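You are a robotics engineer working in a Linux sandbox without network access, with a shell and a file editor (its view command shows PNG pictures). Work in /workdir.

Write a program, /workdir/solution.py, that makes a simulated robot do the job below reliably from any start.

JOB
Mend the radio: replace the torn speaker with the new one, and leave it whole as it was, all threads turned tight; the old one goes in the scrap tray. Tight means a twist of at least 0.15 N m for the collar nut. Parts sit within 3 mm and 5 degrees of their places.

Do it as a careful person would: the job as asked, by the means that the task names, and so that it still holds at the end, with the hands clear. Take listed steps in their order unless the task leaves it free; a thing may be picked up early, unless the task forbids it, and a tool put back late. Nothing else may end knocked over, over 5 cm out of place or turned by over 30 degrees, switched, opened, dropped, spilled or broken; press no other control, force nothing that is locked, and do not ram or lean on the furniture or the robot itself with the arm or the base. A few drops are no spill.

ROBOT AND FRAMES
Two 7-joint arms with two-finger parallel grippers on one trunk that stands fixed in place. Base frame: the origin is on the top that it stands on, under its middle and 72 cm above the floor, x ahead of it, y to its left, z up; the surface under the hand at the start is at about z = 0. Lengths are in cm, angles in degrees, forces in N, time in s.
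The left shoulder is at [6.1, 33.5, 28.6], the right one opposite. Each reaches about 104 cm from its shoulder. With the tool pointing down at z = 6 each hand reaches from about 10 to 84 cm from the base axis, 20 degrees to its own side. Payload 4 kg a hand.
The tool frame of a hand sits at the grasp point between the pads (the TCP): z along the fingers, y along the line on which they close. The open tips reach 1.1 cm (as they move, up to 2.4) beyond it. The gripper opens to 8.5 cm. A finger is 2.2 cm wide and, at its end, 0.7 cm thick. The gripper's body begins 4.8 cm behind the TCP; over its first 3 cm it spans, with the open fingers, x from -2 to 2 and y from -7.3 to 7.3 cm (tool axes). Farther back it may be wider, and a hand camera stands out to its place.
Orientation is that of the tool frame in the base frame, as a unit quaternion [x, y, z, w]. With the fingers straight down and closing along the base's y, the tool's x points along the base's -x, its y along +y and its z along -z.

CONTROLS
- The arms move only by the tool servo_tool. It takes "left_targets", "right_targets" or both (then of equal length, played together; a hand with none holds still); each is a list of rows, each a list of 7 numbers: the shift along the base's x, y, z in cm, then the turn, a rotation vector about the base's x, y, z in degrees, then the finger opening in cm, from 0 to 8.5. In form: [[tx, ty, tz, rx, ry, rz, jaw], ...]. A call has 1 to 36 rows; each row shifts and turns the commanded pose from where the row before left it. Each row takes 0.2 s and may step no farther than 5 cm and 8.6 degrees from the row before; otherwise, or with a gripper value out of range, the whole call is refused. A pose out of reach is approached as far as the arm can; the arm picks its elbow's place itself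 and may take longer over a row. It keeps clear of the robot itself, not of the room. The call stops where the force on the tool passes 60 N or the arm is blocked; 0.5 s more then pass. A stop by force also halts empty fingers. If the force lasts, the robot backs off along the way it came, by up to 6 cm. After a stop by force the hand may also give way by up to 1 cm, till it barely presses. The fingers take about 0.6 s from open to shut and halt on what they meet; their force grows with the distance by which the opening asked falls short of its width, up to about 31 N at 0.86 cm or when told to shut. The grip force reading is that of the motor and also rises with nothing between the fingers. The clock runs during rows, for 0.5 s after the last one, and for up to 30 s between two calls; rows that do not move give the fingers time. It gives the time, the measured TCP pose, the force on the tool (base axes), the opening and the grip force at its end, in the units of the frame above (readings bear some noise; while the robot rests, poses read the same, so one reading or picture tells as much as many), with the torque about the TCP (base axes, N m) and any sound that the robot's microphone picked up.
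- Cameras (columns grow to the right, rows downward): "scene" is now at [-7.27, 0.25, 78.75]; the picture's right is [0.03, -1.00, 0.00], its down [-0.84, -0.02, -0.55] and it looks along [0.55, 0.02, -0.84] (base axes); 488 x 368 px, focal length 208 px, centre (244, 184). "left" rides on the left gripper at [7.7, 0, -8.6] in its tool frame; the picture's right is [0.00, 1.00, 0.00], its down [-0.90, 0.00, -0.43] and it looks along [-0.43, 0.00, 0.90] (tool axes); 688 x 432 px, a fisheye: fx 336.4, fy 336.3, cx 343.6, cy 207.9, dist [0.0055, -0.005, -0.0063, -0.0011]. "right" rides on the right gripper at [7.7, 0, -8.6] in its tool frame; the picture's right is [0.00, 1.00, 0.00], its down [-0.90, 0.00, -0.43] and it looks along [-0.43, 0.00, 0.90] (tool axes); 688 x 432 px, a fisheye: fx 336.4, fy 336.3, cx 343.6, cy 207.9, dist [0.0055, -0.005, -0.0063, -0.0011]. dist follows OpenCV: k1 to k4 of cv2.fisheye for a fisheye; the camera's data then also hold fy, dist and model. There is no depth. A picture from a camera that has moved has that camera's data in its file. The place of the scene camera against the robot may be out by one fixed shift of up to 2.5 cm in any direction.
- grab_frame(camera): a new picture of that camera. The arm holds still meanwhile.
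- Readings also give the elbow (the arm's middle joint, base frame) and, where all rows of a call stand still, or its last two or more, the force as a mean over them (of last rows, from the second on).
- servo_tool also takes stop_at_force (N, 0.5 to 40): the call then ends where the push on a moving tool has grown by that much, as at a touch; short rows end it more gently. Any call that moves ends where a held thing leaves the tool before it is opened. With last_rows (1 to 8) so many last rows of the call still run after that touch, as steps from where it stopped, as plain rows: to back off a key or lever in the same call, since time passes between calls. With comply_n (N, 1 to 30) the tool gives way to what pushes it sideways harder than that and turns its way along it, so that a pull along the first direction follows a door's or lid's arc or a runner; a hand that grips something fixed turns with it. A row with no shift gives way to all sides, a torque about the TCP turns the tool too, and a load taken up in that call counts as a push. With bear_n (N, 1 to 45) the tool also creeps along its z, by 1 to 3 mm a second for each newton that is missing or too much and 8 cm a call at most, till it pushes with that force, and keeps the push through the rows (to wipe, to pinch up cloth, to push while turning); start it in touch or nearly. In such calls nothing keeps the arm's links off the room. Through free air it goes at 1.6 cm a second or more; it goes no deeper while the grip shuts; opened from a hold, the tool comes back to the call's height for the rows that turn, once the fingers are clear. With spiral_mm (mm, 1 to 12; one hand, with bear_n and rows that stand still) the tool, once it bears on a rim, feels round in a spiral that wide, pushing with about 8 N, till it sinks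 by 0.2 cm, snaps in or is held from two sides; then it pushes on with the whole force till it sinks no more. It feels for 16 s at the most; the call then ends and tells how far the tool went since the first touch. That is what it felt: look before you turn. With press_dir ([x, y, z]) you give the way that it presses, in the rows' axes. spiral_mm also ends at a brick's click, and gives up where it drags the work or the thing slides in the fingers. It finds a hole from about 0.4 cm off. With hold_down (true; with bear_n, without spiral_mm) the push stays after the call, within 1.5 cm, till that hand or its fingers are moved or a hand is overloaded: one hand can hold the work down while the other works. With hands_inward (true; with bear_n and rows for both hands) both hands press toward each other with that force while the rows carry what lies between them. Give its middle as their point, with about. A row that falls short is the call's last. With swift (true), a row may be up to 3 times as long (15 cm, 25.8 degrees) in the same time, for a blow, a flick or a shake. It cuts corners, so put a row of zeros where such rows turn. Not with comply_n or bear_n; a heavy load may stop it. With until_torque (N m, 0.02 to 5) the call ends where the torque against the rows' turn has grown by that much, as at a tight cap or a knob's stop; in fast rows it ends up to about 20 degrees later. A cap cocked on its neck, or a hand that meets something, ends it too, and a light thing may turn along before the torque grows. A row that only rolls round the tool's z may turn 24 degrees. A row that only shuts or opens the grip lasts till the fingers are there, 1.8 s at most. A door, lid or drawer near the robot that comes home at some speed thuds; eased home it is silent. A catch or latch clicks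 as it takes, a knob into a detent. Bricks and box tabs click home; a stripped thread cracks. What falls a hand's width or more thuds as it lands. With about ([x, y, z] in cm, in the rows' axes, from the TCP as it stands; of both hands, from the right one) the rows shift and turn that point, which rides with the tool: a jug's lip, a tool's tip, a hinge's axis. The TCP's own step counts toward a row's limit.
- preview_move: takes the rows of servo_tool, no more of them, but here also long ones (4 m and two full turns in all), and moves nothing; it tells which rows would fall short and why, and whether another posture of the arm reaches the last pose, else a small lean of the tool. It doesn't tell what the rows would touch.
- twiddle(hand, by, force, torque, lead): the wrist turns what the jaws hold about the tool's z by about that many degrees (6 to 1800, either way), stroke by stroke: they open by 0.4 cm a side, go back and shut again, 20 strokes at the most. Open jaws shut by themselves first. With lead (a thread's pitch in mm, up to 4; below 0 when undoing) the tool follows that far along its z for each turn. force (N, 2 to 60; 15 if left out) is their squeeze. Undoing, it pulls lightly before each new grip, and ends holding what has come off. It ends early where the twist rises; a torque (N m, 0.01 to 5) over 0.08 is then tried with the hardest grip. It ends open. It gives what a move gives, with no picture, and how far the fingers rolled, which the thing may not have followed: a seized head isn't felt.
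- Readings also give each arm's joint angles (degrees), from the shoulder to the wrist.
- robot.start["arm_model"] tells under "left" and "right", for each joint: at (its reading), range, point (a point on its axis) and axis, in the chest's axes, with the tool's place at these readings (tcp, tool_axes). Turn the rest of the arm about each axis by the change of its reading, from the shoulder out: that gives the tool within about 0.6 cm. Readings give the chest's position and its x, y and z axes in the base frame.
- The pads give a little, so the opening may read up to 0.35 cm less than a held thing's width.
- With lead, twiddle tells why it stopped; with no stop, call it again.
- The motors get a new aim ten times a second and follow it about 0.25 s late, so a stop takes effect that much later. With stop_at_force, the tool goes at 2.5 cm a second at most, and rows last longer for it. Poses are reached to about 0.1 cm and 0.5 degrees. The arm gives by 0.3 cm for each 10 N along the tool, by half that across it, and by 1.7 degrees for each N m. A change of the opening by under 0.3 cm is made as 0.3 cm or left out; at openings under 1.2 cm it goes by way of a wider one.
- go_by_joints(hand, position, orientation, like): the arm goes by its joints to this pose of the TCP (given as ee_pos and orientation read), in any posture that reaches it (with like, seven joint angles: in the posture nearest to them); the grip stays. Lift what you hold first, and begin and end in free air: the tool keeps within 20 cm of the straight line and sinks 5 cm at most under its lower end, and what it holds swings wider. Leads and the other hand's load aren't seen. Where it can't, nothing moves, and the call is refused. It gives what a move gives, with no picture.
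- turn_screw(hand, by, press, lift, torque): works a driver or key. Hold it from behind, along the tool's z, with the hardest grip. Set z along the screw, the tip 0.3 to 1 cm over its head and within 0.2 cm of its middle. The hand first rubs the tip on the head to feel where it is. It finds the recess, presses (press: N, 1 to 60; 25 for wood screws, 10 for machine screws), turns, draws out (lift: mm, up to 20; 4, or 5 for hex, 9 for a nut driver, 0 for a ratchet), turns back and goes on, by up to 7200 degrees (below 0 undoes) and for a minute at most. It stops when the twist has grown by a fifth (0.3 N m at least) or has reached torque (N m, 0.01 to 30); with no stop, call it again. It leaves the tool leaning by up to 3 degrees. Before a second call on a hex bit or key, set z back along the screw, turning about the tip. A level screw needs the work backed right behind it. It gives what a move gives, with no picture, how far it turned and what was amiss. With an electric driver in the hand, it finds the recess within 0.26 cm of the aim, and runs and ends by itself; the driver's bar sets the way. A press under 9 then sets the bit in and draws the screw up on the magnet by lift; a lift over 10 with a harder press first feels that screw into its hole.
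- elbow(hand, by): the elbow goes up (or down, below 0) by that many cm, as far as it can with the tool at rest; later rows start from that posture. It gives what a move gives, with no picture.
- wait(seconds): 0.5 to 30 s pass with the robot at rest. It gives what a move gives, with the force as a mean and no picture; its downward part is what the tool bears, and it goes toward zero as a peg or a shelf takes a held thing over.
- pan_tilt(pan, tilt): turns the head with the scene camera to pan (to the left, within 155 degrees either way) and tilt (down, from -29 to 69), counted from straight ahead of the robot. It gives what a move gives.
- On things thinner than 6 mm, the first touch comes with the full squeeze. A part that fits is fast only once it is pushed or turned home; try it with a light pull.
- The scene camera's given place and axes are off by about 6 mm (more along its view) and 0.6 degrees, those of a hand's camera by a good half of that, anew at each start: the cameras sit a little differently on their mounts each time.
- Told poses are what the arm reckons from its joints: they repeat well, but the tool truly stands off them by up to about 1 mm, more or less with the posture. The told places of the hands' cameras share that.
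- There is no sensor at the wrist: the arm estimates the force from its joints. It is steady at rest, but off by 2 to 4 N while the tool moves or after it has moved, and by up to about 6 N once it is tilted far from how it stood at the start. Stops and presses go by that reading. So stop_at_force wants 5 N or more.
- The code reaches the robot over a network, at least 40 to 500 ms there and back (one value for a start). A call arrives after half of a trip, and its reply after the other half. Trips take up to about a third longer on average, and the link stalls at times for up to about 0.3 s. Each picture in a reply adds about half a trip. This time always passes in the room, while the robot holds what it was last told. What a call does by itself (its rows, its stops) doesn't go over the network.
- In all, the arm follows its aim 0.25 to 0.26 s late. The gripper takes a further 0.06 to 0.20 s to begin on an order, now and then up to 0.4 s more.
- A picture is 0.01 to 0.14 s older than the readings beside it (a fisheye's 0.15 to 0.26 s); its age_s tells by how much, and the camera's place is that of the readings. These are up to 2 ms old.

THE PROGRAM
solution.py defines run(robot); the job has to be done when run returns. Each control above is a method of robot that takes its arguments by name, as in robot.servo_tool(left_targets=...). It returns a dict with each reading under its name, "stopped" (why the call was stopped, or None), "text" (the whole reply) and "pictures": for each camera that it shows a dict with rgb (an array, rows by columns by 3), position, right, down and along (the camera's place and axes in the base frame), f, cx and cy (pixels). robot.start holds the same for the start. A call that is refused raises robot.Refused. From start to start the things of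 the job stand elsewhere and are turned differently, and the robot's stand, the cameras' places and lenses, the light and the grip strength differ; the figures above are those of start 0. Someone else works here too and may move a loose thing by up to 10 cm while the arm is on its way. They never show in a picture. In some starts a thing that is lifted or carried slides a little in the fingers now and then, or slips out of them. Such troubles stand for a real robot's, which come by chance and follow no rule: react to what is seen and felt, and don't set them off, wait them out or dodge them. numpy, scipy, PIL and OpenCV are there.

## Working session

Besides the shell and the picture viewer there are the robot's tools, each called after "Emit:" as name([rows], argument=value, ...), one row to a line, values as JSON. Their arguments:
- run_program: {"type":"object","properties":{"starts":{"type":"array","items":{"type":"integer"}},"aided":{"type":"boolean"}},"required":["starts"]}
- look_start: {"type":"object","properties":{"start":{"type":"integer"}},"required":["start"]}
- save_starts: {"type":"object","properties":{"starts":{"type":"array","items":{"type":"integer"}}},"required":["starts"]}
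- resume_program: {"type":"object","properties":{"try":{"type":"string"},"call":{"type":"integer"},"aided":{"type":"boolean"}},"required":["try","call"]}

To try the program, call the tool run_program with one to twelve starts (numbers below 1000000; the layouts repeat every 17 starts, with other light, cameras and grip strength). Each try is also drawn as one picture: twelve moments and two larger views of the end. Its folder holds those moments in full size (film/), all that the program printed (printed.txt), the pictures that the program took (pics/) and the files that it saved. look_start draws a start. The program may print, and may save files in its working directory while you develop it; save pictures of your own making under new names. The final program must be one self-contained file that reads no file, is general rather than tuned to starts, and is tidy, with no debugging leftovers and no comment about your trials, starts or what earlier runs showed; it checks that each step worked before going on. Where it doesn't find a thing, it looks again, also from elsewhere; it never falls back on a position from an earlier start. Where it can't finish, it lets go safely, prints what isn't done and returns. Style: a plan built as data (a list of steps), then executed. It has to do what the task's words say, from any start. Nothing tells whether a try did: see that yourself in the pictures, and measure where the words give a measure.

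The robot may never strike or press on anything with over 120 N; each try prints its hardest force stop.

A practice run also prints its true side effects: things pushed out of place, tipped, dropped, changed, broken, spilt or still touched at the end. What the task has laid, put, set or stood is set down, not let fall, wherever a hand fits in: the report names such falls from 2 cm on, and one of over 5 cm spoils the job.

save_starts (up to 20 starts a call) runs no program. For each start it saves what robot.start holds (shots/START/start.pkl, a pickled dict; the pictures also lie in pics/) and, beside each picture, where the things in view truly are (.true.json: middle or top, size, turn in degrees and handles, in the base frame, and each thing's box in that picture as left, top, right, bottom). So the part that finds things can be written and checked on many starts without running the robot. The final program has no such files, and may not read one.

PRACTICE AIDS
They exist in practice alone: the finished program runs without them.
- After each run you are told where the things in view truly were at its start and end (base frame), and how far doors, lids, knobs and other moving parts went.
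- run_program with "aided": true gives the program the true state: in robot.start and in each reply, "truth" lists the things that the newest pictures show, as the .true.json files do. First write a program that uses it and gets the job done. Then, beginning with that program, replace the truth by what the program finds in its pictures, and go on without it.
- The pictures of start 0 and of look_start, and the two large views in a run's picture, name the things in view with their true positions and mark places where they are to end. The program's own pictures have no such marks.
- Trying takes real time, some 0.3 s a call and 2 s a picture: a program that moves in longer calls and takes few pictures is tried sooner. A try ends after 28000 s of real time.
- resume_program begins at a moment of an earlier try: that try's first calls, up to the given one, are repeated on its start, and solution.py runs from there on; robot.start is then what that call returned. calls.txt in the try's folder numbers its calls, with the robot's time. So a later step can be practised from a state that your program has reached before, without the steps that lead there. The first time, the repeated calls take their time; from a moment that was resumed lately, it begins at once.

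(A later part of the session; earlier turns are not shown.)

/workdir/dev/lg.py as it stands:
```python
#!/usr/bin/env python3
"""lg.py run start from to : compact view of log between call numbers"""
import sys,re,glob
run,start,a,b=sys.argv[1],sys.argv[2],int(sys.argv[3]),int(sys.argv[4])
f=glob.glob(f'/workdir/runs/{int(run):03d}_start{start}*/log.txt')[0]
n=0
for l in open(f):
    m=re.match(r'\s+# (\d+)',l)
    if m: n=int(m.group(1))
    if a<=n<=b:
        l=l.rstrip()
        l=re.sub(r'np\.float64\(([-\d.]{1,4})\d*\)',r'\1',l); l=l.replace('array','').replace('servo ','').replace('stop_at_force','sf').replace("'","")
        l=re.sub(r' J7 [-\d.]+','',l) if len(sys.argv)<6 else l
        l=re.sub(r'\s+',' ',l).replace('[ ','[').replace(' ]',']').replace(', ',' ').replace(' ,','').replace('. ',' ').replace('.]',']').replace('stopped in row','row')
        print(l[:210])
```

View /workdir/m1.png

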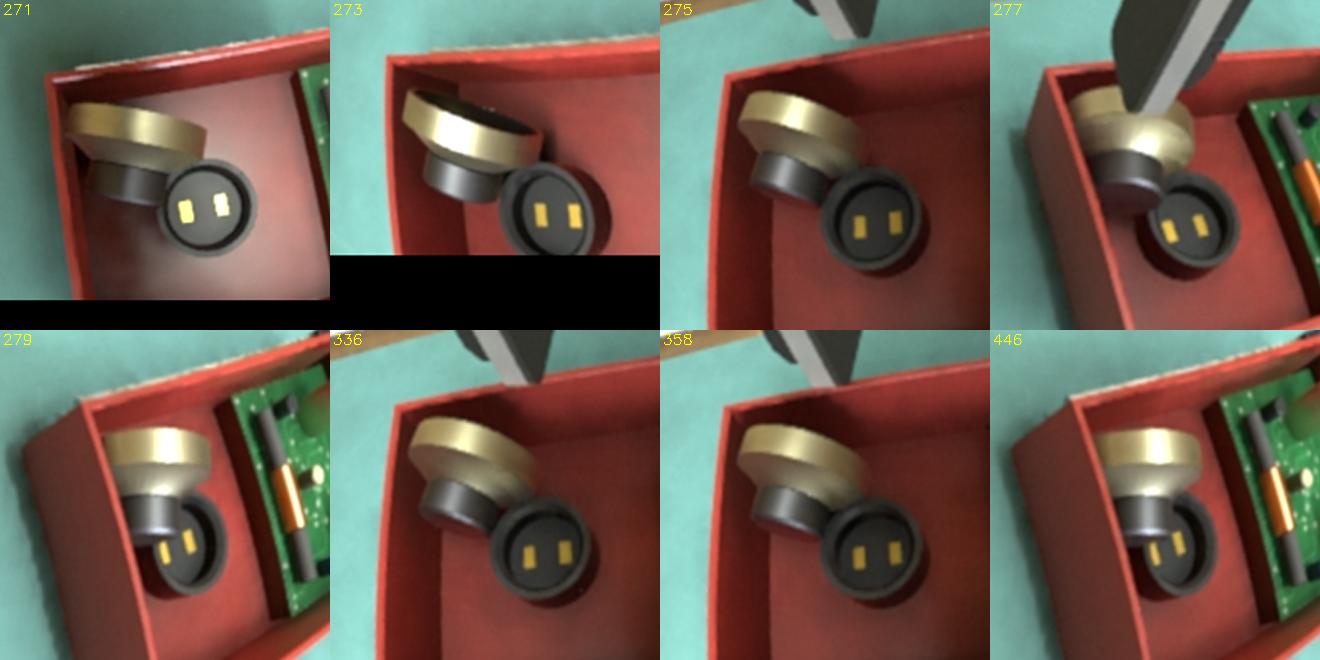

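```bash
cd /workdir && python3 dev/lg.py 27 42 425 500 | grep -v -E 'PIC|detect|patches' | cut -c1-150 | awk 'NR<=75'; python3 dev/ev.py 27 42 440 640 | cut -c1-600
```

```text
 # 425 819 l 6 [-0 18 0.05 -0.02] -> [41.78 30.58 13.72] [-10.1 0.3 -0.3] F [1.4 0.5 -0.3] Tz -0.03 gap 8.51 0.0
 # 427 822 l 4 [8.02 5.02 -0.04 0.1] -> [49.83 35.64 13.68] [-10.1 0 0.1] F [1.1 1.5 -1.6] Tz -0.31 gap 8.51 0.1
 = fit_body (([44.09 23.2  4.13]) ([0.95 -0.3  0.05]) 0.59)
> pick_up new speaker
> grasp new speaker
 # 429 829 l 13 [-5.74 -12.44 0 -97.5] -> [44.08 23.17 13.67] [-107.6 -0.2 -0.1] F [0.7 0.8 -0.1] Tz -0.18 gap 3.78 0.1
 # 430 832 l 11 [0.01 0.03 -5.28 0] {sf: 12} -> [44.15 23.12 8.41] [-107.2 -0.2 -0.1] F [1.0 -1.7 -0.3] Tz 0.04 gap 3.78 0.1
 # 431 834 l 2 [-0.06 0.08 -0.52 -0.35] -> [44.06 23.24 7.87] [-107.8 0.1 0.3] F [1.1 -0.9 -0.1] Tz -0.15 gap 3.78 0.0
 # 432 835 l 5 [0.03 -0.04 -2.38 0] {sf: 9} -> [44.11 23.19 7.44] [-107.8 -0 0.4] F [0.7 -1.2 1.0] Tz -0.04 gap 3.78 0.0 STOP row 3 (left hand): the f
 # 433 837 l 4 [-0.02 0.01 -1.95 0] {sf: 9} -> [44.15 23.2 7.44] [-107.8 -0 0.4] F [0.0 -0.9 1.5] Tz -0.09 gap 3.78 0.1 STOP row 2 (left hand): the fo
PRINT put on new speaker: the fingers ran into something at the new speaker
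> recover new speaker
> steady_radio
> locate new speaker
 # 434 838 l 4 [0 0 6.24 0] -> [44.04 23.19 13.75] [-107.8 -0 0.4] F [0.4 -0.4 -0.4] Tz -0.21 gap 3.78 0.0
 # 435 842 l 14 [1.43 -0.43 12.25 97.82] -> [45.5 22.8 25.89] [-10.2 0.1 -0.2] F [0.1 0.6 -1.1] Tz -0.21 gap 8.48 0.0
 TRUE new speaker (44.2 23.3 4.0) 90.0 87
> examine new speaker
 # 437 845 l 5 [3.77 0.36 -12.21 0.21] -> [49.24 23.21 13.64] [-9.9 -0.1 0] F [0.3 0.6 -0.2] Tz -0.18 gap 8.48 0.1
 # 439 847 l 5 [1.03 -14.05 0.04 -0.13] -> [50.26 9.12 13.7] [-9.9 -0.1 0] F [1.0 -0.8 -1.4] Tz -0.24 gap 8.48 0.0
 # 441 850 l 4 [-7.99 5.04 -0.02 -0.13] -> [42.28 14.18 13.66] [-10.3 -0 -0.2] F [1.8 0.7 -0.6] Tz -0.16 gap 8.48 0.0
 # 443 852 l 6 [-0.01 17.98 0.02 0.33] -> [42.3 32.24 13.67] [-9.8 0.1 0.1] F [1.8 1.5 -1.0] Tz -0.26 gap 8.48 0.0
 # 445 854 l 4 [7.97 4.92 0.01 -0.24] -> [50.26 37.12 13.67] [-9.9 0.2 0.2] F [1.1 0.3 -0.4] Tz -0.08 gap 8.48 0.0
 = fit_body (([44.1  23.27 3.92]) ([0.95 -0.31 0.05]) 0.60)
> pick_up new speaker
> grasp new speaker
 # 447 864 l 17 [-6.66 -14.9 0.01 -128.08] -> [43.64 22.15 13.67] [-138.2 0.3 -0.2] F [1.2 -0.5 0.8] Tz -0.01 gap 5.6 0.0
 # 448 867 l 11 [-0.04 0.07 -5.43 0] {sf: 12} -> [43.68 22.3 8.25] [-138.1 0.2 -0.3] F [0.7 -0.7 -0.8] Tz -0.11 gap 5.6 0.1
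 # 449 868 l 2 [-0.08 -0.08 -0.51 0.1] -> [43.59 22.22 7.73] [-138.1 -0.4 -0.2] F [0.7 -0.4 -1.7] Tz 0.0 gap 5.6 0.0
 # 450 870 l 5 [0.01 0 -2.39 0] {sf: 9} -> [43.57 22.12 5.43] [-137.9 -0.4 -0.2] F [1.0 -2.5 0.9] Tz 0.08 gap 5.57 0.1
 # 451 871 l 1 [0.03 0.1 -0.09 -0.05] -> [43.6 22.1 5.39] [-137.8 0 -0.1] F [0.8 -3.2 1.1] Tz 0.07 gap 5.57 0.1
 # 452 873 l 1 [0 0 0 0] -> [43.68 22.35 5.3] [-137.4 0.3 0.5] F [2.9 2.9 0.4] Tz 0.22 gap 3.36 31.3
 # 453 875 l 5 [0 0 1.2 0] -> [43.65 22.31 6.53] [-138.1 0 0.5] F [0.7 0.8 -0.3] Tz -0.01 gap 2.91 30.7
> set_down
 # 454 876 l 4 [0 0 3.91 0] -> [43.57 22.29 10.41] [-138.1 0.1 0.4] F [1.0 0.2 -1.7] Tz -0.26 gap 2.91 30.8
 # 455 880 l 17 [-1.57 21.71 -3.07 98.06] -> [42.07 44.01 7.32] [-40 -0 -0.1] F [1.3 1.0 -0.3] Tz -0.05 gap 2.91 30.5
 # 456 884 l 14 [-0.07 -0.01 -3.98 0] {sf: 7} -> [41.99 44.04 4.9] [-40.1 -0 -0.1] F [0.2 1.1 1.2] Tz -0.08 gap 2.91 30.7 STOP row 11 (left hand): the
 # 457 885 l 6 [0.01 -0.04 -1.56 0] {sf: 7} -> [41.98 44.03 4.9] [-40 -0 -0.1] F [-0.1 0.5 1.6] Tz -0.11 gap 2.91 31.1 STOP row 3 (left hand): the for
 # 458 886 l 1 [0 0 0 0] -> [41.98 44.03 4.89] [-40 -0 -0.1] F [0.2 0.6 0.5] Tz -0.11 gap 5.6 0.5
 # 459 888 l 5 [0 0 8.79 0] -> [41.92 44.07 13.74] [-40.1 -0 -0.1] F [1.6 -0.3 -0.9] Tz -0.24 gap 5.6 0.0
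> locate new speaker
 # 460 890 l 5 [0.08 -0.07 12.26 30.13] -> [42.1 43.93 25.93] [-9.8 0.2 0.1] F [2.2 -0.1 0.2] Tz -0.37 gap 8.48 0.0
 TRUE new speaker (39.7 44.4 3.1) -153.0 59
 TRUE radio case (42.5 17.0 5.1) -95.0 0
> examine new speaker
 # 462 893 l 5 [2.9 0.87 -12.25 -0.24] -> [44.98 44.81 13.6] [-9.8 0.3 -0] F [2.5 -0.5 -0.3] Tz -0.13 gap 8.48 0.1
 # 464 896 l 5 [1.02 -14.01 0.08 -0.24] -> [45.96 30.77 13.75] [-10.3 -0.5 -0.2] F [1.5 0.4 0.1] Tz -0.17 gap 8.48 0.0
 # 466 898 l 4 [-7.96 5.03 -0.07 0.33] -> [37.95 35.84 13.64] [-9.9 0 0.2] F [3.1 0.5 -1.1] Tz -0.19 gap 8.48 0.1
 # 468 900 l 6 [0.05 17.96 0.04 -0.13] -> [37.96 53.85 13.74] [-10 0.1 -0] F [1.4 0.1 -0.2] Tz -0.24 gap 8.48 0.0
 TRUE service tray (62.0 76.0 1.5) -90.0 0
 # 470 903 l 4 [8.04 4.95 -0.06 -0.02] -> [46.06 58.83 13.64] [-10 -0.3 -0.3] F [0.4 0.3 0.6] Tz -0.22 gap 8.48 0.1
 = fit_body (([39.57 44.31 3.08]) ([0.29 0.81 0.51]) 0.74)
> tip new speaker
> grasp new speaker
 # 472 910 l 15 [-5.8 -12.57 0.04 -99.4] -> [40.22 46.15 13.7] [-109.6 -19.7 0.4] F [2.1 1.8 1.8] Tz -0.22 gap 6.21 0.1
 # 473 913 l 13 [0.04 0.11 -6.15 0] {sf: 12} -> [40.19 46.26 7.57] [-109.5 -19.7 0.2] F [0.6 0.9 1.2] Tz -0.03 gap 6.21 0.1
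 # 474 914 l 2 [0.07 -0 -0.52 -0.04] -> [40.32 46.31 7.07] [-109.5 -19.7 0.2] F [1.0 0.1 0.5] Tz -0.15 gap 6.21 0.1
 # 475 916 l 2 [-0.06 -0.05 -0.02 -0.04] -> [40.25 46.29 7.08] [-109.3 -19.9 -0.3] F [0.5 0.1 0.3] Tz -0.16 gap 6.21 0.0
 # 476 918 l 5 [-0.26 -0.8 -2.29 0] {sf: 9} -> [40.0 45.48 4.74] [-109.3 -19.9 -0.3] F [0.1 0.5 0.1] Tz 0.05 gap 6.21 0.0
 # 477 919 l 1 [-0.01 0.01 0.05 -0.07] -> [40.01 45.48 4.77] [-109.3 -19.9 -0.3] F [-0.1 0.5 0.0] Tz 0.05 gap 6.21 0.1
 # 478 921 l 1 [0 0 0 0] -> [39.99 45.47 4.78] [-109.8 -19.7 0.2] F [0.5 -0.4 -0.3] Tz -0.09 gap 4.96 30.7
 # 479 922 l 4 [0 0 3.01 0] -> [39.99 45.47 7.78] [-109.8 -19.7 0.2] F [1.5 -0.5 -0.1] Tz -0.37 gap 4.96 30.9
 # 480 925 l 8 [-0.67 -1.9 -0.21 0.38] -> [39.39 43.58 7.54] [-109.3 39.7 -0.1] F [2.2 1.8 -2.7] Tz -0.07 gap 4.96 30.9
 # 481 926 l 2 [-0.07 -0.01 -1.97 -0.15] -> [39.29 43.56 5.55] [-109.5 39.5 -0.3] F [2.2 1.2 -3.2] Tz 0.09 gap 4.96 31.1
 # 482 928 l 8 [0.03 0.01 -1.58 0] {sf: 7} -> [39.28 43.62 4.5] [-109.5 39.4 -0.2] F [3.6 1.5 -0.8] Tz 0.15 gap 4.96 30.5 STOP row 8 (left hand): the 
 # 483 930 l 3 [0.04 -0.05 -0.53 0] {sf: 7} -> [39.28 43.58 4.5] [-109.5 39.4 -0.2] F [4.2 1.4 -1.3] Tz 0.14 gap 4.96 30.6 STOP row 3 (left hand): the
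 # 484 931 l 1 [0 0 0 0] -> [39.28 43.57 4.49] [-109.5 39.5 -0.3] F [4.0 1.4 -1.7] Tz 0.14 gap 6.21 0.0
> locate new speaker
 # 485 933 l 5 [0 0 9.19 0] -> [39.3 43.53 13.73] [-109.5 39.1 -0] F [3.2 0.8 -1.5] Tz -0.01 gap 6.21 0.0
 # 486 938 l 19 [0.69 1.96 12.27 99.51] -> [39.98 45.53 25.88] [-9.8 0.4 0.2] F [2.6 0.1 -0.9] Tz -0.2 gap 8.51 0.1
 TRUE new speaker (39.6 44.3 2.7) -135.0 0
> examine new speaker
 # 488 941 l 5 [4.51 -1.22 -12.2 -0.24] -> [44.45 44.33 13.68] [-9.9 0.1 -0.1] F [1.8 0.3 -0.6] Tz -0.16 gap 8.51 0.0
 # 490 943 l 5 [1.04 -14.02 0 -0.13] -> [45.53 30.27 13.66] [-10.4 -0.1 0.1] F [0.0 1.0 0.4] Tz -0.18 gap 8.51 0.0
 # 492 945 l 4 [-8.04 5.04 0.02 0.44] -> [37.51 35.31 13.76] [-9.8 -0.2 -0.1] F [2.7 -0.5 -0.7] Tz -0.24 gap 8.51 0.1
[44.1 23.3 3.9 87 s0.61] PICK_UP446 ex461[39.6 44.3 3.1 59 s0.74] TIP471 ex487[39.5 44.3 2.6 0 s0.81]
559 !! put on front: the front has slid in the fingers
576 !! put on front: the fingers missed the front
```

```bash
cd /workdir && python3 dev/lg.py 27 42 546 600 | grep -v -E 'PIC' | cut -c1-170
```

```text
 # 546 1041 r 2 [-0.06 0.03 -0.07 0.13] -> [45.46 16.68 16.16] [-5.4 -0.1 -0.2] F [1.0 0.2 -2.0] Tz 0.03 gap 8.51 0.0
 = fit CASE (([41.94 17.01 5.78 -5.61 0  0]) 0.88)
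> find front
 # 548 1044 r 5 [-13.51 6.34 -2.48 5.39] -> [31.91 23.03 13.7] [0 0.1 0.2] F [-1.4 -1.9 -1.5] Tz 0.04 gap 8.51 0.1
 = detect FRONT [(([28.41 23.01 1.98 -0.78 0  0]) 0.93) (([28.34 17.81 1.98 -0.81 0  0]) 0.25)]
> grasp front
 # 550 1046 r 1 [-3.51 -1.22 -0.02 -0.78] -> [28.46 21.77 13.63] [-0.9 -0.1 -0.2] F [0.3 -1.7 -1.8] Tz 0.21 gap 3.04 0.2
 # 551 1049 r 13 [-0.06 0.04 -6.15 0] {sf: 12} -> [28.48 21.79 7.55] [-1 -0.1 -0.3] F [0.6 -0.2 -1.1] Tz 0.1 gap 3.04 0.0
 # 552 1051 r 2 [-0.08 0.02 -0.57 0.25] -> [28.34 21.8 6.93] [-0.3 0 0.2] F [-0.7 -1.0 -2.5] Tz 0.13 gap 3.04 0.1
 # 553 1052 r 2 [0.06 0.01 0.05 -0.44] -> [28.44 21.81 7.07] [-1 0 0.3] F [0.9 -1.7 -1.6] Tz 0.14 gap 3.04 0.1
 # 554 1054 r 5 [-0.04 0 -2.49 0] {sf: 9} -> [28.36 21.82 4.51] [-1 0 0.2] F [1.7 -0.5 -1.6] Tz 0.21 gap 3.04 0.1
 # 555 1055 r 1 [0.04 -0.01 0.07 0.25] -> [28.38 21.77 4.58] [-0.9 -0.1 -0.3] F [2.6 -0.9 -1.0] Tz 0.07 gap 3.04 0.0
 # 556 1056 r 1 [0 0 0 0] -> [28.39 21.78 4.6] [-0.9 -0.1 -0.2] F [2.2 -1.2 -0.8] Tz 0.12 gap 1.79 31.2
 # 557 1058 r 3 [0 0 2.38 0] -> [28.4 21.85 7.0] [-1 -0.1 -0.2] F [2.7 -0.9 -1.6] Tz 0.06 gap 1.79 31.0
 # 558 1061 r 13 [13.43 -6.03 6.28 -4.58] -> [41.8 15.69 13.26] [-5.4 0.3 -0.1] F [-1.7 -1.1 -1.7] Tz 0.03 gap 1.79 30.7
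> offset_in_hand front
 TRUE radio front (42.1 16.9 10.5) -95.0 1
 = fit FRONT (([41.79 17.19 10.66 -5.45 0.34 -0.13]) 0.26)
PRINT put on front: the front has slid in the fingers
> park
> set_down
 # 560 1065 r 13 [-12.82 7.42 -6.28 -0.23] -> [29.03 23.12 6.98] [-5.5 0 0.3] F [1.7 -1.2 -2.4] Tz 0.02 gap 1.79 30.5
 # 561 1068 r 14 [-0.05 -0.01 -4 0] {sf: 7} -> [28.99 23.17 5.11] [-5.6 -0.1 0.2] F [0.2 -1.2 -1.2] Tz 0.19 gap 1.79 30.3 STOP row 9 (right hand): the force on the tool c
 # 562 1069 r 8 [-0.01 -0.06 -2.13 0] {sf: 7} -> [28.99 23.18 5.07] [-5.5 -0.4 0.3] F [-0.7 -1.7 -1.8] Tz 0.16 gap 1.79 31.1 STOP row 3 (right hand): the force on the too
 # 563 1071 r 1 [0 0 0 0] -> [28.99 23.17 5.07] [-5.5 -0.4 0.3] F [-0.4 -1.6 -1.7] Tz 0.17 gap 3.01 0.0
 # 564 1073 r 5 [0 0 8.61 0] -> [28.97 23.14 13.7] [-5.6 -0.3 0.2] F [0.1 -1.1 -3.2] Tz 0.13 gap 3.01 0.1
> put_on front
> steady_radio
> find_radio
 # 565 1075 r 6 [16.46 -6.47 2.48 0] -> [45.51 16.66 16.17] [-5.4 0.3 -0.4] F [1.7 -0.8 -1.0] Tz -0.03 gap 8.51 0.0
 TRUE radio front (29.3 24.4 2.3) -96.0 0
 = fit CASE (([41.98 17.02 5.78 -5.6  0  0]) 0.86)
> find front
 # 567 1077 r 5 [-12.91 7.64 -2.49 5.39] -> [32.5 24.31 13.69] [-0.1 0 0.1] F [0.9 -1.8 -1.0] Tz 0.1 gap 8.51 0.0
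 = detect FRONT [(([29.14 24.32 1.98 -5.77 0  0]) 0.92) (([29.53 28.2  1.98 -5.78 0  0]) 0.34)]
> grasp front
 # 569 1080 r 1 [-3.48 -1.18 -0.01 -5.65] -> [29.04 23.14 13.66] [-5.8 -0.3 0] F [0.6 -1.2 -1.5] Tz 0.12 gap 3.01 0.0
 # 570 1083 r 13 [-0.02 -0.01 -6.18 0] {sf: 12} -> [29.06 23.18 7.47] [-5.8 -0.3 -0.1] F [0.1 -1.2 -0.4] Tz 0.12 gap 3.01 0.1
 # 571 1084 r 2 [-0.04 -0.05 -0.49 0.08] -> [29.01 23.04 6.93] [-5.8 0.2 0.3] F [1.1 -1.8 -1.7] Tz 0.26 gap 3.01 0.0
 # 572 1086 r 2 [0.01 0.09 0.05 0.08] -> [29.07 23.18 6.98] [-5.7 0.1 -0.2] F [0.6 -0.9 -0.2] Tz 0.13 gap 3.01 0.1
 # 573 1087 r 2 [-0.05 -0.05 0 -0.04] -> [28.93 23.15 7.0] [-5.7 0.1 -0.2] F [0.7 -1.6 -0.8] Tz 0.1 gap 3.01 0.1
 # 574 1089 r 5 [0.09 -0.02 -2.42 0] {sf: 9} -> [29.05 23.14 4.55] [-5.7 0.1 -0.2] F [-0.1 -1.4 -1.1] Tz 0.09 gap 3.01 0.0
 # 575 1090 r 1 [-0.03 -0.01 0.03 -0.04] -> [29.06 23.13 4.68] [-5.8 -0.3 0.5] F [1.6 -1.0 -2.3] Tz 0.03 gap 3.01 0.0
 # 576 1091 r 1 [0 0 0 0] -> [29.06 23.12 4.67] [-5.8 -0.3 0.4] F [1.5 -1.1 -2.3] Tz 0.03 gap 0.0 23.8
PRINT put on front: the fingers missed the front
 # 577 1093 r 1 [0 0 0 0] -> [29.06 23.12 4.67] [-5.8 -0.3 0.4] F [1.5 -1.1 -2.4] Tz 0.02 gap 3.01 0.1
> put_on front
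> steady_radio
> find_radio
 # 578 1095 r 5 [0 0 9.01 0] -> [29.05 23.17 13.68] [-5.8 -0.2 0.5] F [1.7 -1.6 -2.5] Tz 0.24 gap 3.01 0.1
 # 579 1097 r 6 [16.41 -6.5 2.5 0.25] -> [45.51 16.61 16.1] [-5.7 -0 -0.1] F [1.1 -2.8 -2.6] Tz 0.18 gap 8.51 0.0
 TRUE radio front (27.2 29.7 2.3) -98.0 0
 = fit CASE (([41.95 17.01 5.78 -5.63 0  0]) 0.87)
> find front
 # 581 1100 r 5 [-12.87 7.71 -2.42 5.73] -> [32.52 24.36 13.71] [0.1 0 -0.2] F [1.4 -1.0 -2.0] Tz 0.15 gap 8.51 0.2
 = detect FRONT [(([27.04 29.68 1.98 -8.61 0  0]) 0.88) (([27.62 33.53 1.98 -8.65 0  0]) 0.35)]
 # 583 1102 r 3 [-2.61 3.69 -0.03 -0.11] -> [29.93 28.07 13.67] [0.2 -0.3 0.3] F [-1.4 -1.2 -0.9] Tz 0.04 gap 8.51 0.0
 = detect FRONT [(([27.02 29.67 1.98 -8.66 0  0]) 0.90) (([31.89 28.93 1.98 -8.67 0  0]) 0.18)]
> grasp front
 # 585 1104 r 2 [-3.09 0.41 0.01 -8.89] -> [26.91 28.42 13.69] [-8.6 0.2 -0] F [0.6 -0.9 -1.0] Tz 0.23 gap 3.01 0.1
 # 586 1108 r 13 [-0.07 0.06 -6.21 0] {sf: 12} -> [26.79 28.42 7.38] [-8.6 0.2 -0.1] F [-0.6 -1.5 -1.6] Tz 0.24 gap 3.01 0.0
 # 587 1109 r 2 [0.05 0.06 -0.4 -0.05] -> [26.82 28.53 7.05] [-8.6 0.2 -0.1] F [1.1 -2.8 -1.6] Tz 0.15 gap 3.01 0.0
 # 588 1110 r 2 [0.02 -0.05 -0.07 -0.05] -> [26.82 28.45 6.99] [-9.1 -0.3 0.3] F [0.1 -1.2 -2.4] Tz 0.01 gap 3.01 0.1
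 # 589 1112 r 5 [0.02 0.03 -2.41 0] {sf: 9} -> [26.78 28.58 4.52] [-9.1 -0.3 0.3] F [0.6 -0.5 -1.6] Tz 0.17 gap 3.01 0.2
 # 590 1113 r 1 [0.06 -0.1 0.06 0.4] -> [26.86 28.41 4.58] [-8.6 0.2 -0] F [1.5 -1.1 -1.6] Tz 0.02 gap 3.01 0.0
 # 591 1115 r 1 [0 0 0 0] -> [26.87 28.43 4.62] [-8.6 0.2 0.1] F [-0.3 -1.6 -1.3] Tz -0.03 gap 1.79 30.7
 # 592 1116 r 3 [0 0 2.36 0] -> [26.85 28.48 6.99] [-8.6 0.2 -0] F [0.6 -0.7 -2.9] Tz 0.04 gap 1.79 31.1
 # 593 1120 r 17 [14.98 -12.66 6.29 2.98] -> [41.88 15.75 13.23] [-5.5 -0.1 -0.2] F [0.6 -0.4 -3.5] Tz 0.14 gap 1.79 30.9
> offset_in_hand front
 TRUE radio front (42.1 17.0 10.9) -95.0 0
 = fit FRONT (([41.97 16.9  10.63 -5.79 -0.13 -0.22]) 0.52)
> lower_in front
 # 595 1122 r 2 [-0.01 0.11 -0.85 0.16] -> [41.8 15.83 12.46] [-5.5 0 0.3] F [1.0 -1.1 -2.4] Tz -0.02 gap 1.79 30.7
 # 596 1124 r 2 [0.07 0.03 -0.08 0.16] -> [41.87 15.9 12.29] [-5 -0.1 -0.2] F [1.0 -1.4 -2.8] Tz 0.14 gap 1.79 30.3
 # 597 1128 r 17 [-0 -0.04 -4.21 0] {sf: 7} -> [41.92 15.89 8.83] [-5.2 0.1 -0.1] F [1.2 -2.4 0.4] Tz 0.3 gap 1.79 31.1 STOP row 17 (right hand): the force on the tool ch
 # 598 1129 r 4 [-0.05 -0.03 -0.75 0] {sf: 7} -> [41.92 15.9 8.82] [-5 -0 -0.1] F [0.3 -1.9 -0.8] Tz 0.0 gap 1.79 30.5 STOP row 4 (right hand): the force on the tool chan
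 # 599 1131 r 1 [0 0 0 0] -> [41.91 15.9 8.82] [-5 -0 -0.1] F [-0.1 -2.1 -1.9] Tz 0.13 gap 3.01 0.1
> check_seated front
> find_radio
 # 600 1132 r 3 [0 0 4.86 0] -> [41.88 15.9 13.7] [-5 0 0] F [0.7 -0.3 -2.9] Tz 0.11 gap 3.01 0.1
```

```bash
cd /workdir && python3 dev/lg.py 27 44 250 305 | grep -v -E 'PIC' | cut -c1-170; grep -n -E 'twidd|^> put_on' runs/027_start44/log.txt | cut -c1-330
```

```text
 # 250 501 r 3 [4.94 0.03 -0.01 15.63] -> [51.32 -13.08 13.64] [0.3 0.1 0] F [-0.9 -0.6 -1.2] Tz -0.02 gap 8.52 0.0
 TRUE torn speaker (46.4 -13.1 3.1) -90.0 0
 # 252 503 r 5 [0.99 -14.05 0.04 -0.34] -> [52.25 -27.14 13.68] [-0.2 -0.1 0.1] F [0.2 1.2 -1.9] Tz -0.02 gap 8.52 0.0
 # 254 504 r 4 [-7.94 5.01 0 0.23] -> [44.3 -22.08 13.71] [0.2 0.1 0] F [-0.5 -0.8 -0.9] Tz -0.05 gap 8.52 0.1
 # 256 507 r 6 [0.01 17.95 -0.03 -0.23] -> [44.27 -4.18 13.65] [-0.3 -0.1 0.1] F [-1.5 -0.4 0.0] Tz 0.15 gap 8.52 0.1
 # 258 508 r 4 [8.04 5.05 0.03 0.34] -> [52.41 0.91 13.67] [0.2 0.1 -0.2] F [-0.4 0.9 -1.7] Tz -0.16 gap 8.52 0.1
 = fit_body (([46.35 -13.19 3.05]) ([-0.01 -0  1]) 0.67)
> put_on new speaker
> steady_radio
 # 260 512 r 2 [0 0 2.01 0] -> [52.41 0.87 15.74] [0.2 0 -0.1] F [0.5 -1.4 -1.7] Tz -0.12 gap 8.52 0.1
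 # 261 514 r 6 [-14.41 -14.87 9.26 -0] -> [37.9 -14.04 24.92] [0.2 -0.3 -0] F [-1.1 -0.5 -1.0] Tz -0.04 gap 8.52 0.0
 # 262 518 r go_by 0 {hand: right position: [38 -14 25]} -> [37.96 -13.99 25.02] [0.2 0 0] F [-0.6 -0.6 -2.2] Tz -0.02 gap 8.52 0.1 ([11.7 13.8 -23.3 103.0 6.0 64.4 143.2
> find_radio
 # 263 521 l 11 [7.41 -33.85 -9.78 20.27] -> [45.45 16.11 16.2] [-10.2 0 0] F [0.7 3.2 1.1] Tz 0.09 gap 8.52 0.0
 = fit CASE (([41.95 16.66 5.78 -0.73 0  0]) 0.90)
> find new speaker
 # 265 524 l 6 [9.03 13.52 -2.52 0.21] -> [54.44 29.68 13.64] [-9.8 0 0] F [-1.5 1.7 -0.4] Tz 0.09 gap 8.52 0.0
 = detect NEW_SPEAKER [(([51  30.28 4.08 -0.73 0  0]) 0.95) (([58.34 39.68 4.08 -0.73 0  0]) 0.14)]
> grasp new speaker
 # 267 525 l 1 [-3.44 0.6 0.04 -5.97] -> [51.01 30.27 13.78] [-15.7 0 0] F [-1.4 1.5 0.5] Tz 0.14 gap 6.24 0.0
 # 268 528 l 12 [-0.01 0.01 -5.8 0] {sf: 12} -> [51.01 30.26 7.92] [-15.7 0.1 -0] F [-1.1 0.9 1.1] Tz -0.02 gap 6.24 0.1
 # 269 529 l 2 [-0.01 0.02 -0.44 0.02] -> [51.0 30.27 7.53] [-15.7 0 0] F [-1.0 0.9 1.4] Tz 0.17 gap 6.24 0.0
 # 270 531 l 5 [-0 0.01 -2.45 0] {sf: 9} -> [51.0 30.3 5.03] [-15.7 0.1 -0] F [-1.4 1.0 0.7] Tz 0.03 gap 6.24 0.0
 # 271 532 l 1 [-0 -0.02 0.05 0.02] -> [51.02 30.29 5.07] [-15.7 0 0] F [-1.4 1.0 0.8] Tz 0.03 gap 6.24 0.1
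 # 272 534 l 1 [0 0 0 0] -> [51.02 30.27 5.08] [-15.7 0 0] F [-1.5 1.3 0.6] Tz -0.04 gap 4.96 26.9
 # 273 535 l 3 [0 0 2.4 0] -> [51.02 30.22 7.53] [-15.7 0 0.1] F [-0.3 1.6 0.4] Tz 0.1 gap 4.96 26.6
 # 274 538 l 11 [-9.02 -9.56 3.05 0.02] -> [42.02 20.68 10.57] [-15.7 -0.2 0] F [0.3 2.3 -0.6] Tz 0.06 gap 4.96 26.9
> offset_in_hand new speaker
 TRUE new speaker (42.0 20.8 7.9) -168.0 0
 = fit NEW_SPEAKER (([42.03 20.77 9.57 -15.74 -0.23 0.03]) 0.27)
> lower_in new speaker
 # 276 539 l 3 [-0.03 -0.11 -3.09 0.02] -> [41.97 20.6 7.45] [-15.7 -0.1 0] F [-1.2 1.5 -0.1] Tz 0.03 gap 4.96 26.6
 # 277 541 l 9 [0.02 -0.03 -2.07 0] {sf: 7} -> [42.03 20.69 6.36] [-15.7 -0.1 0] F [-0.7 1.9 0.3] Tz 0.03 gap 4.96 26.7 STOP row 7 (left hand): the force on the tool chan
 # 278 542 l 4 [-0.04 -0.12 -0.98 0] {sf: 7} -> [42.02 20.68 6.36] [-15.7 -0.1 0] F [-0.5 1.8 0.7] Tz 0.03 gap 4.96 26.0 STOP row 3 (left hand): the force on the tool cha
 # 279 560 l 2 [0 0 0 0] {bear_n: 8 spiral_mm: 3} -> [41.77 21.06 6.33] [-16.7 0 -0.7] F [-4.3 -4.7 10.4] Tz -0.07 gap 4.96 27.1
PRINT put on new speaker: the new speaker doesnt come to rest in its seat
> park
> set_down
 # 280 561 l 5 [0 0 4.25 0] -> [41.94 21.51 10.19] [-15.4 0.1 -0.1] F [-1.7 2.1 0.3] Tz 0.07 gap 4.96 26.2
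 # 281 564 l 11 [0.22 12.15 -2.71 -0.33] -> [42.1 33.72 7.47] [-15.4 0.1 -0.1] F [-1.2 -0.1 -0.5] Tz 0.09 gap 4.96 27.1
 # 282 567 l 14 [0.06 -0.06 -3.99 0] {sf: 7} -> [42.12 33.65 5.35] [-15.4 0.1 -0.1] F [-2.2 -0.5 1.1] Tz 0.16 gap 4.96 26.3 STOP row 10 (left hand): the force on the tool
 # 283 568 l 7 [0.04 0.01 -1.87 0] {sf: 7} -> [42.12 33.65 5.35] [-15.4 0.1 -0.1] F [-2.3 -0.5 1.0] Tz 0.13 gap 4.96 26.6 STOP row 3 (left hand): the force on the tool ch
 # 284 569 l 1 [0 0 0 0] -> [42.12 33.65 5.35] [-15.9 0.1 -0.1] F [-2.0 -0.9 0.2] Tz -0.12 gap 6.24 0.1
 # 285 571 l 5 [0 0 8.33 0] -> [42.06 33.66 13.69] [-15.9 -0 -0.1] F [-1.4 1.0 0.9] Tz -0.01 gap 6.24 0.2
> put_on new speaker
> steady_radio
> find_radio
 # 286 573 l 6 [3.33 -17.61 2.49 5.87] -> [45.37 16.02 16.14] [-9.8 0 0] F [-0.7 1.5 -0.4] Tz 0.15 gap 8.52 0.2
 TRUE new speaker (42.1 33.7 2.7) -168.0 0
 TRUE radio case (42.1 17.4 5.1) -90.0 0
 = fit CASE (([41.77 17.15 5.78 -0.48 0  0]) 0.91)
> find new speaker
 # 288 575 l 6 [0.24 17.03 -2.46 -0.24] -> [45.68 33.14 13.74] [-10.3 -0.1 0.2] F [-1.1 1.4 1.2] Tz -0.11 gap 8.52 0.1
 = detect NEW_SPEAKER [(([42.07 33.54 4.08 -0.48 0  0]) 0.91) (([41.79 22.41 4.08 -0.48 0  0]) 0.0)]
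> grasp new speaker
 # 290 576 l 1 [-3.61 0.4 -0.06 -5.16] -> [42.11 33.48 13.65] [-15.3 0.1 -0.2] F [-0.5 1.6 0.4] Tz 0.19 gap 6.24 0.1
 # 291 580 l 12 [-0.04 0.06 -5.67 0] {sf: 12} -> [42.12 33.63 8.03] [-15.3 0.1 -0.2] F [-0.4 1.2 -0.1] Tz 0.3 gap 6.24 0.0
 # 292 581 l 2 [-0.05 -0.09 -0.55 -0.2] -> [41.98 33.59 7.44] [-15.3 0.1 -0.2] F [-0.4 1.3 0.2] Tz 0.02 gap 6.24 0.0
 # 293 582 l 2 [0.09 -0.05 0.04 -0.2] -> [42.09 33.45 7.53] [-15.8 -0.3 0.4] F [-1.4 1.3 0.4] Tz 0.09 gap 6.24 0.1
 # 294 583 l 2 [-0.02 0.09 -0.05 0.27] -> [42.06 33.55 7.44] [-15.3 0.2 -0.1] F [-1.2 1.2 0.6] Tz 0.02 gap 6.24 0.0
 # 295 584 l 5 [0.01 -0.01 -2.36 0] {sf: 9} -> [42.06 33.65 5.12] [-15.3 0.2 -0.1] F [-1.8 0.9 0.7] Tz 0.3 gap 6.24 0.0
 # 296 585 l 1 [0.01 -0.11 -0.04 -0.2] -> [42.08 33.45 5.1] [-15.9 0.1 0.2] F [-2.4 0.8 0.6] Tz 0.11 gap 6.24 0.1
 # 297 587 l 1 [0 0 0 0] -> [42.1 33.47 5.13] [-15.4 0.3 0.2] F [-2.5 1.4 3.3] Tz 0.15 gap 4.96 27.0
 # 298 588 l 3 [0 0 2.35 0] -> [42.08 33.5 7.43] [-15.4 0.2 0.3] F [-1.1 0.4 -0.5] Tz 0.09 gap 4.96 26.5
 # 299 591 l 11 [-0.28 -12.35 3.15 -0.08] -> [41.82 21.11 10.55] [-15.9 -0 -0.1] F [-0.9 1.7 0.0] Tz 0.0 gap 4.96 26.4
> offset_in_hand new speaker
 TRUE new speaker (41.8 21.2 8.1) -168.0 1
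 = fit NEW_SPEAKER (([41.73 20.97 9.55 -15.87 -0.02 -0.11]) 0.83)
> lower_in new speaker
 # 301 593 l 3 [0.07 0.17 -3.07 0.39] -> [41.92 21.32 7.47] [-15.2 -0 -0.1] F [-1.7 1.7 1.2] Tz 0.16 gap 4.96 26.7
 # 302 595 l 9 [-0.03 -0.04 -2.09 0] {sf: 7} -> [41.88 21.28 6.1] [-15.3 -0.4 -0.1] F [-1.4 2.3 2.2] Tz -0.09 gap 4.96 26.7 STOP row 9 (left hand): the force on the tool 
 # 303 596 l 3 [0.01 0 -0.72 0] {sf: 7} -> [41.89 21.26 6.11] [-15.3 -0.4 -0.1] F [-1.3 2.0 1.8] Tz -0.01 gap 4.96 26.7 STOP row 2 (left hand): the force on the tool chan
 # 304 597 l 1 [0 0 0 0] -> [41.89 21.26 6.1] [-15.3 -0.4 -0.1] F [-1.3 2.0 0.8] Tz -0.01 gap 6.24 0.1
> check_seated new speaker
> find_radio
 # 305 599 l 4 [0 0 7.58 0] -> [41.91 21.28 13.73] [-15.3 -0.5 -0.1] F [-2.0 2.1 -0.2] Tz 0.01 gap 6.24 0.1
375:> put_on new speaker
415:> put_on new speaker
456:> put_on ring
497:> put_on front
535:> put_on near nut
612:  # 417 823 r twidd 0  {'hand': 'right', 'by': 240, 'force': 20, 'torque': 0.27, 'lead': 1.0} -> [39.17, 11.73, 8.86] [-0.9  0.1 -0. ] F [0.1, 0.8, -1.0] Tz -0.19 gap 3.84 0.0 J7 88.2   STOP the twist at the wrist rose to the torque asked for
613:  # 418 845 r twidd 0  {'hand': 'right', 'by': 240, 'force': 20, 'torque': 0.27, 'lead': 1.0} -> [39.18, 11.68, 8.88] [-61.8  -0.3   0.2] F [0.3, 0.1, -1.7] Tz -0.14 gap 3.84 0.0 J7 33.7   STOP the twist at the wrist rose to the torque asked for
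615:> put_on far nut
691:  # 479 988 r twidd 0  {'hand': 'right', 'by': 240, 'force': 20, 'torque': 0.27, 'lead': 1.0} -> [44.38, 11.66, 8.78] [-165.2    0.1    0.2] F [-1.6, 0.6, -1.1] Tz -0.13 gap 3.81 0.1 J7 -37.6   
692:  # 480 1000 r twidd 0  {'hand': 'right', 'by': 240, 'force': 20, 'torque': 0.27, 'lead': 1.0} -> [44.36, 11.63, 8.78] [179.7   0.3  -0.1] F [-1.8, -0.9, -0.5] Tz -0.13 gap 3.96 0.0 J7 -50.4   STOP the twist at the wrist rose to the torque asked for
693:  # 481 1022 r twidd 0  {'hand': 'right', 'by': 240, 'force': 20, 'torque': 0.24, 'lead': 1.0} -> [44.31, 11.65, 8.81] [117.7   0.1  -0.3] F [0.0, -0.7, -0.9] Tz -0.18 gap 3.84 0.1 J7 -102.8   STOP the twist at the wrist rose to the torque asked for
695:> put_on near knob
730:> put_on far knob
```

```bash
cd /workdir && python3 dev/lg.py 27 44 358 425 | grep -v -E 'PIC' | cut -c1-190 | grep -v 'gap 3.5'; for s in 30 31 37 41 42 46; do echo $s; grep -E 'twidd' runs/027_start$s/log.txt | sed -E 's/.*torque.: ([0-9.]+).*\] \[ *([-0-9.]+) .*J7 ([-0-9.]+) *(STOP.{30})?.*/\1 \2 \4/' | tr '\n' ';'; echo; grep 'TRUE collar' runs/027_start$s/log.txt | tail -3 | tr '\n' ' '; echo; done
```

```text
 # 358 680 l 16 [-3.4 6.14 -6.72 -79.91] -> [41.78 22.81 9.44] [-89.9 -39.9 -0.1] F [-3.2 2.6 1.7] Tz 0.46 gap 0.0 21.6
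 # 359 681 l 3 [0 0 0 0] {bear_n: 28 press_dir: [0 0 -1] hold_down: True} -> [41.8 22.84 8.73] [-89.8 -40.2 -0.1] F [-5.4 4.6 20.6] Tz 0.53 gap 0.0 17.4
> find_radio
 # 360 684 r 9 [7.33 28.13 -8.79 -0.02] -> [45.32 14.16 16.2] [0.1 0.3 -0.2] F [-0.6 1.5 -0.4] Tz -0.15 gap 8.52 0.0
 TRUE new speaker (41.9 21.4 3.6) -167.0 0
 TRUE torn speaker (46.4 -13.1 3.0) -90.0 0
 = fit FRONT (([41.78 17.33 6.18 -0.15 0  0]) 0.78)
> find near nut
 # 362 686 r 6 [-11.48 -11.32 -2.52 -0.11] -> [33.86 2.82 13.76] [0.1 -0 0.5] F [-0.7 -0.2 -2.0] Tz -0.03 gap 8.52 0.0
 = detect NUT_TOP [(([30.36 2.83 2.38 -0.15 0  0]) 0.92) (([35.74 -1.19 2.38 -0.15 0  0]) 0.9)]
 = detect NUT_SIDE [(([30.31 2.84 2.38 -0.15 0  0]) 0.52) (([35.73 -1.19 2.38 -0.15 0  0]) 0.52)]
> grasp near nut
 # 364 687 r 2 [-3.5 0.01 -0.08 -15.26] -> [30.36 2.81 13.64] [-15.4 -0.1 -0.1] F [-0.3 -0.1 -3.6] Tz -0.02 gap 3.76 0.0
 # 365 691 r 14 [-0 0.02 -6.91 0] {sf: 12} -> [30.31 2.86 6.78] [-15.3 -0.1 -0.1] F [0.3 0.6 0.1] Tz -0.19 gap 3.76 0.0
 # 366 692 r 2 [0.05 -0.03 -0.55 0.14] -> [30.36 2.81 6.22] [-15.3 -0.1 -0.1] F [-1.0 0.1 0.0] Tz -0.25 gap 3.76 0.0
 # 367 694 r 5 [-0 0.02 -2.39 0] {sf: 9} -> [30.36 2.84 3.81] [-15.3 -0.1 -0.1] F [-0.2 0.1 -1.1] Tz 0.02 gap 3.76 0.0
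 # 368 694 r 1 [-0 -0.01 0.02 0.14] -> [30.37 2.83 3.84] [-15.3 -0.1 -0.1] F [-0.2 0.1 -0.9] Tz 0.02 gap 3.76 0.1
 # 369 696 r 1 [0 0 0 0] -> [30.37 2.83 3.84] [-15.3 -0.1 0] F [-0.2 -0.1 -1.2] Tz -0.02 gap 2.52 26.7
 # 370 697 r 3 [0 0 2.39 0] -> [30.45 2.84 6.24] [-15.3 -0.1 0] F [-1.2 -0.3 -1.6] Tz -0.23 gap 2.52 26.8
 # 371 700 r 12 [8.71 8.89 6.29 0.14] -> [39.12 11.76 12.52] [-14.9 0.2 -0] F [-0.8 0.4 -1.0] Tz -0.03 gap 2.52 27.0
> screw_on near nut
 # 372 701 r 2 [0.04 -0.03 -0.49 -0.22] -> [39.21 11.69 12.02] [-14.9 0.2 -0] F [-0.4 0.1 0.1] Tz -0.02 gap 2.52 26.7
 # 373 702 r 2 [-0.05 0.04 0.01 -0.22] -> [39.18 11.74 12.07] [-15.4 -0.3 0] F [-0.1 0.5 0.1] Tz -0.04 gap 2.52 26.7
 # 374 705 r 10 [-0.02 -0.01 -2.94 0] {sf: 7} -> [39.15 11.74 9.44] [-15.4 -0.3 0] F [0.3 -0.7 0.7] Tz -0.01 gap 2.52 26.8 STOP row 10 (right hand): the force on the tool changed by as much 
 # 375 706 r 2 [0.01 -0.01 -0.31 0] {sf: 7} -> [39.15 11.74 9.43] [-15.4 -0.3 0] F [-0.8 -2.4 5.7] Tz -0.02 gap 2.52 26.5
 # 378 711 r 1 [0 0 0 0] -> [39.19 11.72 9.45] [74.6 -0.2 -0.1] F [1.6 0.6 -2.2] Tz -0.12 gap 2.52 26.5
 # 379 718 r 10 [0 0 0 -240] {bear_n: 6} -> [39.2 11.72 9.34] [-164.9 0.4 -0.1] F [1.0 -0.4 4.2] Tz -0.1 gap 2.52 26.8
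 # 380 719 r 2 [0 0 0.4 0] -> [39.2 11.72 9.34] [-164.9 0.3 -0.2] F [2.4 0.9 0.4] Tz -0.11 gap 2.52 26.2
 # 381 720 r 1 [0 0 -0.4 0] -> [39.2 11.72 9.34] [-164.9 0.4 -0.2] F [1.7 -0.5 5.2] Tz -0.1 gap 2.52 26.3
 # 384 727 r 1 [0 0 0 0] -> [39.21 11.72 9.36] [74.6 0.2 -0] F [-0.2 -0.4 -2.7] Tz -0.23 gap 2.52 26.8
 # 385 731 r 10 [0 0 -0.07 -240] -> [39.23 11.72 9.29] [-165.8 0.1 -0.5] F [1.4 -1.1 -0.7] Tz -0.14 gap 2.52 26.6
 # 388 737 r 1 [0 0 0 0] -> [39.19 11.72 9.33] [74.8 -0.1 -0.1] F [0.0 0.7 -1.8] Tz -0.19 gap 2.52 27.3
 # 389 741 r 10 [0 0 -0.07 -240] -> [39.2 11.7 9.24] [-165.6 0.3 -0.2] F [2.5 -1.1 -1.2] Tz -0.05 gap 2.52 26.8
 # 392 748 r 1 [0 0 0 0] -> [39.15 11.67 9.16] [75 0.1 -0.5] F [1.7 0.6 -0.4] Tz 0.0 gap 2.52 26.7
 # 393 751 r 10 [0 0 -0.07 -240] -> [39.21 11.71 9.07] [-165.6 0.3 -0.5] F [1.1 -1.0 -1.2] Tz -0.09 gap 2.52 26.5
 # 396 758 r 1 [0 0 0 0] -> [39.21 11.76 9.13] [74.8 0.1 0.2] F [1.1 1.9 -0.7] Tz -0.06 gap 2.52 26.7
 # 397 761 r 10 [0 0 -0.07 -240] -> [39.12 11.7 9.05] [-165.8 0 -0.2] F [-2.9 -6.0 -1.4] Tz -0.05 gap 2.52 27.1
 # 400 769 r 1 [0 0 0 0] -> [39.19 11.77 9.14] [74.7 0.1 -0.1] F [-1.3 -1.2 -1.4] Tz -0.01 gap 2.52 27.0
 # 401 773 r 10 [0 0 -0.07 -240] -> [39.1 11.71 9.06] [-165.7 -0.1 -0.1] F [-1.8 -3.7 -0.8] Tz 0.01 gap 2.52 27.1
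 # 404 780 r 1 [0 0 0 0] -> [39.18 11.75 9.09] [74.9 -0.2 0] F [-0.3 0.4 -0.3] Tz -0.12 gap 2.52 26.9
 # 405 784 r 10 [0 0 -0.07 -240] -> [39.12 11.71 9.01] [-165.6 0.1 -0.5] F [-2.1 -4.8 -1.2] Tz -0.2 gap 2.52 26.4
 # 408 791 r 1 [0 0 0 0] -> [39.2 11.75 8.95] [74.8 -0 -0.2] F [1.6 0.3 -2.3] Tz -0.14 gap 2.52 26.4
 # 409 795 r 10 [0 0 -0.07 -240] -> [39.15 11.7 8.91] [-165.8 0.1 -0.6] F [4.0 -1.9 -0.3] Tz -0.3 gap 2.52 26.3
 # 412 801 r 1 [0 0 0 0] -> [39.14 11.7 8.82] [74.5 0 -0.6] F [-0.7 -0.2 -1.1] Tz 0.0 gap 2.52 26.6
 # 413 804 r 8 [0 0 -0.05 -180] -> [39.17 11.75 8.76] [-105.8 0.3 -0.4] F [1.4 -0.6 -0.7] Tz -0.03 gap 2.52 27.0
 # 416 809 r 1 [0 0 0 0] -> [39.17 11.76 8.83] [74.7 0.3 -0] F [2.6 0.7 -2.3] Tz -0.14 gap 2.52 26.9
> tighten near nut
 # 417 823 r twidd 0 {hand: right by: 240 force: 20 torque: 0.27 lead: 1.0} -> [39.17 11.73 8.86] [-0.9 0.1 -0] F [0.1 0.8 -1.0] Tz -0.19 gap 3.84 0.0 STOP the twist at the wrist rose to the
 # 418 845 r twidd 0 {hand: right by: 240 force: 20 torque: 0.27 lead: 1.0} -> [39.18 11.68 8.88] [-61.8 -0.3 0.2] F [0.3 0.1 -1.7] Tz -0.14 gap 3.84 0.0 STOP the twist at the wrist rose to 
 # 419 846 r 1 [0 0 0 0] -> [39.18 11.68 8.88] [-61.8 -0.3 0.2] F [0.3 0.1 -1.7] Tz -0.13 gap 3.84 0.0
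> put_on far nut
> steady_radio
> find_radio
 # 420 847 r 3 [0 0 4.8 0] -> [39.13 11.69 13.71] [-61.8 -0.3 0.2] F [-0.3 -0.2 -1.6] Tz -0.1 gap 3.84 0.0
 # 421 850 r 9 [6.14 2.63 2.47 61.7] -> [45.28 14.26 16.12] [-0.2 0.1 -0.2] F [-0.3 -1.1 -2.0] Tz -0.14 gap 8.52 0.0
 TRUE new speaker (41.9 21.3 3.6) -168.0 0
 TRUE radio front (41.8 17.3 6.5) -90.0 0
 TRUE collar nut (39.2 11.7 6.8) -74.0 0
 TRUE collar nut (35.9 -1.2 1.8) 60.0 0
 TRUE torn speaker (46.4 -13.2 3.0) -90.0 0
 TRUE radio case (42.2 17.3 5.1) -91.0 0
 TRUE scrap tray (46.5 -13.1 2.6) -90.0 0
 = fit FRONT (([41.78 17.21 6.18 -0.51 0  0]) 0.81)
> find far nut
 # 423 852 r 6 [-5.99 -15.44 -2.44 0.23] -> [39.29 -1.15 13.65] [-0.2 -0.2 0.2] F [-0.2 -0.2 -1.2] Tz -0.15 gap 8.52 0.1
 = detect NUT_TOP [(([35.79 -1.2  2.38 -0.51 0  0]) 0.92) (([37.43 9.09 2.38 -0.51 0  0]) 0.27)]
 = detect NUT_SIDE [(([35.84 -1.18 2.38 -0.51 0  0]) 0.85) (([42.46 1.28 2.38 -0.51 0  0]) 0.0)]
> grasp far nut
 # 425 854 r 2 [-3.5 -0.05 0.03 -15.28] -> [35.83 -1.24 13.77] [-15.6 0.1 -0] F [0.6 -0.1 -1.0] Tz -0.11 gap 3.72 0.1
30
0.27 0.3 STOP the twist at the wrist rose t;0.27 -0.1 STOP the twist at the wrist rose t;0.27 -0.5 STOP the twist at the wrist rose t;0.27 148.7 ;0.24 147. STOP the twist at the wrist rose t;
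        TRUE collar nut (36.2, -1.1, 1.8) 61.0 0         TRUE collar nut (39.6, 11.2, 6.8) 46.0 0         TRUE collar nut (44.8, 11.2, 6.8) 45.0 0 
31
0.27 0.7 STOP the twist at the wrist rose t;0.27 0.1 STOP the twist at the wrist rose t;0.27 -1.3 STOP the twist at the wrist rose t;0.27 -4. STOP the twist at the wrist rose t;
        TRUE collar nut (36.2, -1.0, 1.8) 61.0 0         TRUE collar nut (39.7, 11.3, 6.8) 47.0 0         TRUE collar nut (44.9, 11.3, 6.8) 46.0 0 
37
0.27 2.7 STOP the twist at the wrist rose t;0.27 0.5 STOP the twist at the wrist rose t;0.27 2.1 STOP the twist at the wrist rose t;0.27 1.1 STOP the twist at the wrist rose t;
        TRUE collar nut (39.6, 11.3, 6.8) 45.0 0         TRUE collar nut (36.2, -1.1, 1.8) 61.0 0         TRUE collar nut (44.8, 11.3, 6.8) 46.0 0 
41
0.27 1.7 STOP the twist at the wrist rose t;0.27 -1.1 STOP the twist at the wrist rose t;0.27 1.9 STOP the twist at the wrist rose t;0.27 -1. STOP the twist at the wrist rose t;
        TRUE collar nut (36.4, -1.1, 1.8) 60.0 0         TRUE collar nut (39.7, 11.3, 6.8) 46.0 0         TRUE collar nut (44.9, 11.3, 6.8) 47.0 0 
42
0.27 -9.3 STOP the twist at the wrist rose t;0.27 -33.8 STOP the twist at the wrist rose t;0.27 -32.5 STOP the twist at the wrist rose t;0.27 -34. STOP the twist at the wrist rose t;
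        TRUE collar nut (39.0, 11.7, 6.8) 45.0 0         TRUE collar nut (44.1, 11.1, 6.8) 45.0 0         TRUE collar nut (44.2, 11.1, 6.8) 45.0 0 
46
0.27 -2.5 STOP the twist at the wrist rose t;0.27 117.8 ;0.24 117.1 STOP the twist at the wrist rose t;0.27 -0.3 STOP the twist at the wrist rose t;0.27 -32.9 STOP the twist at the wrist rose t;
        TRUE collar nut (39.6, 11.2, 6.8) 45.0 0         TRUE collar nut (39.6, 11.1, 6.8) 45.0 0         TRUE collar nut (44.8, 11.1, 6.8) 46.0 0 
```

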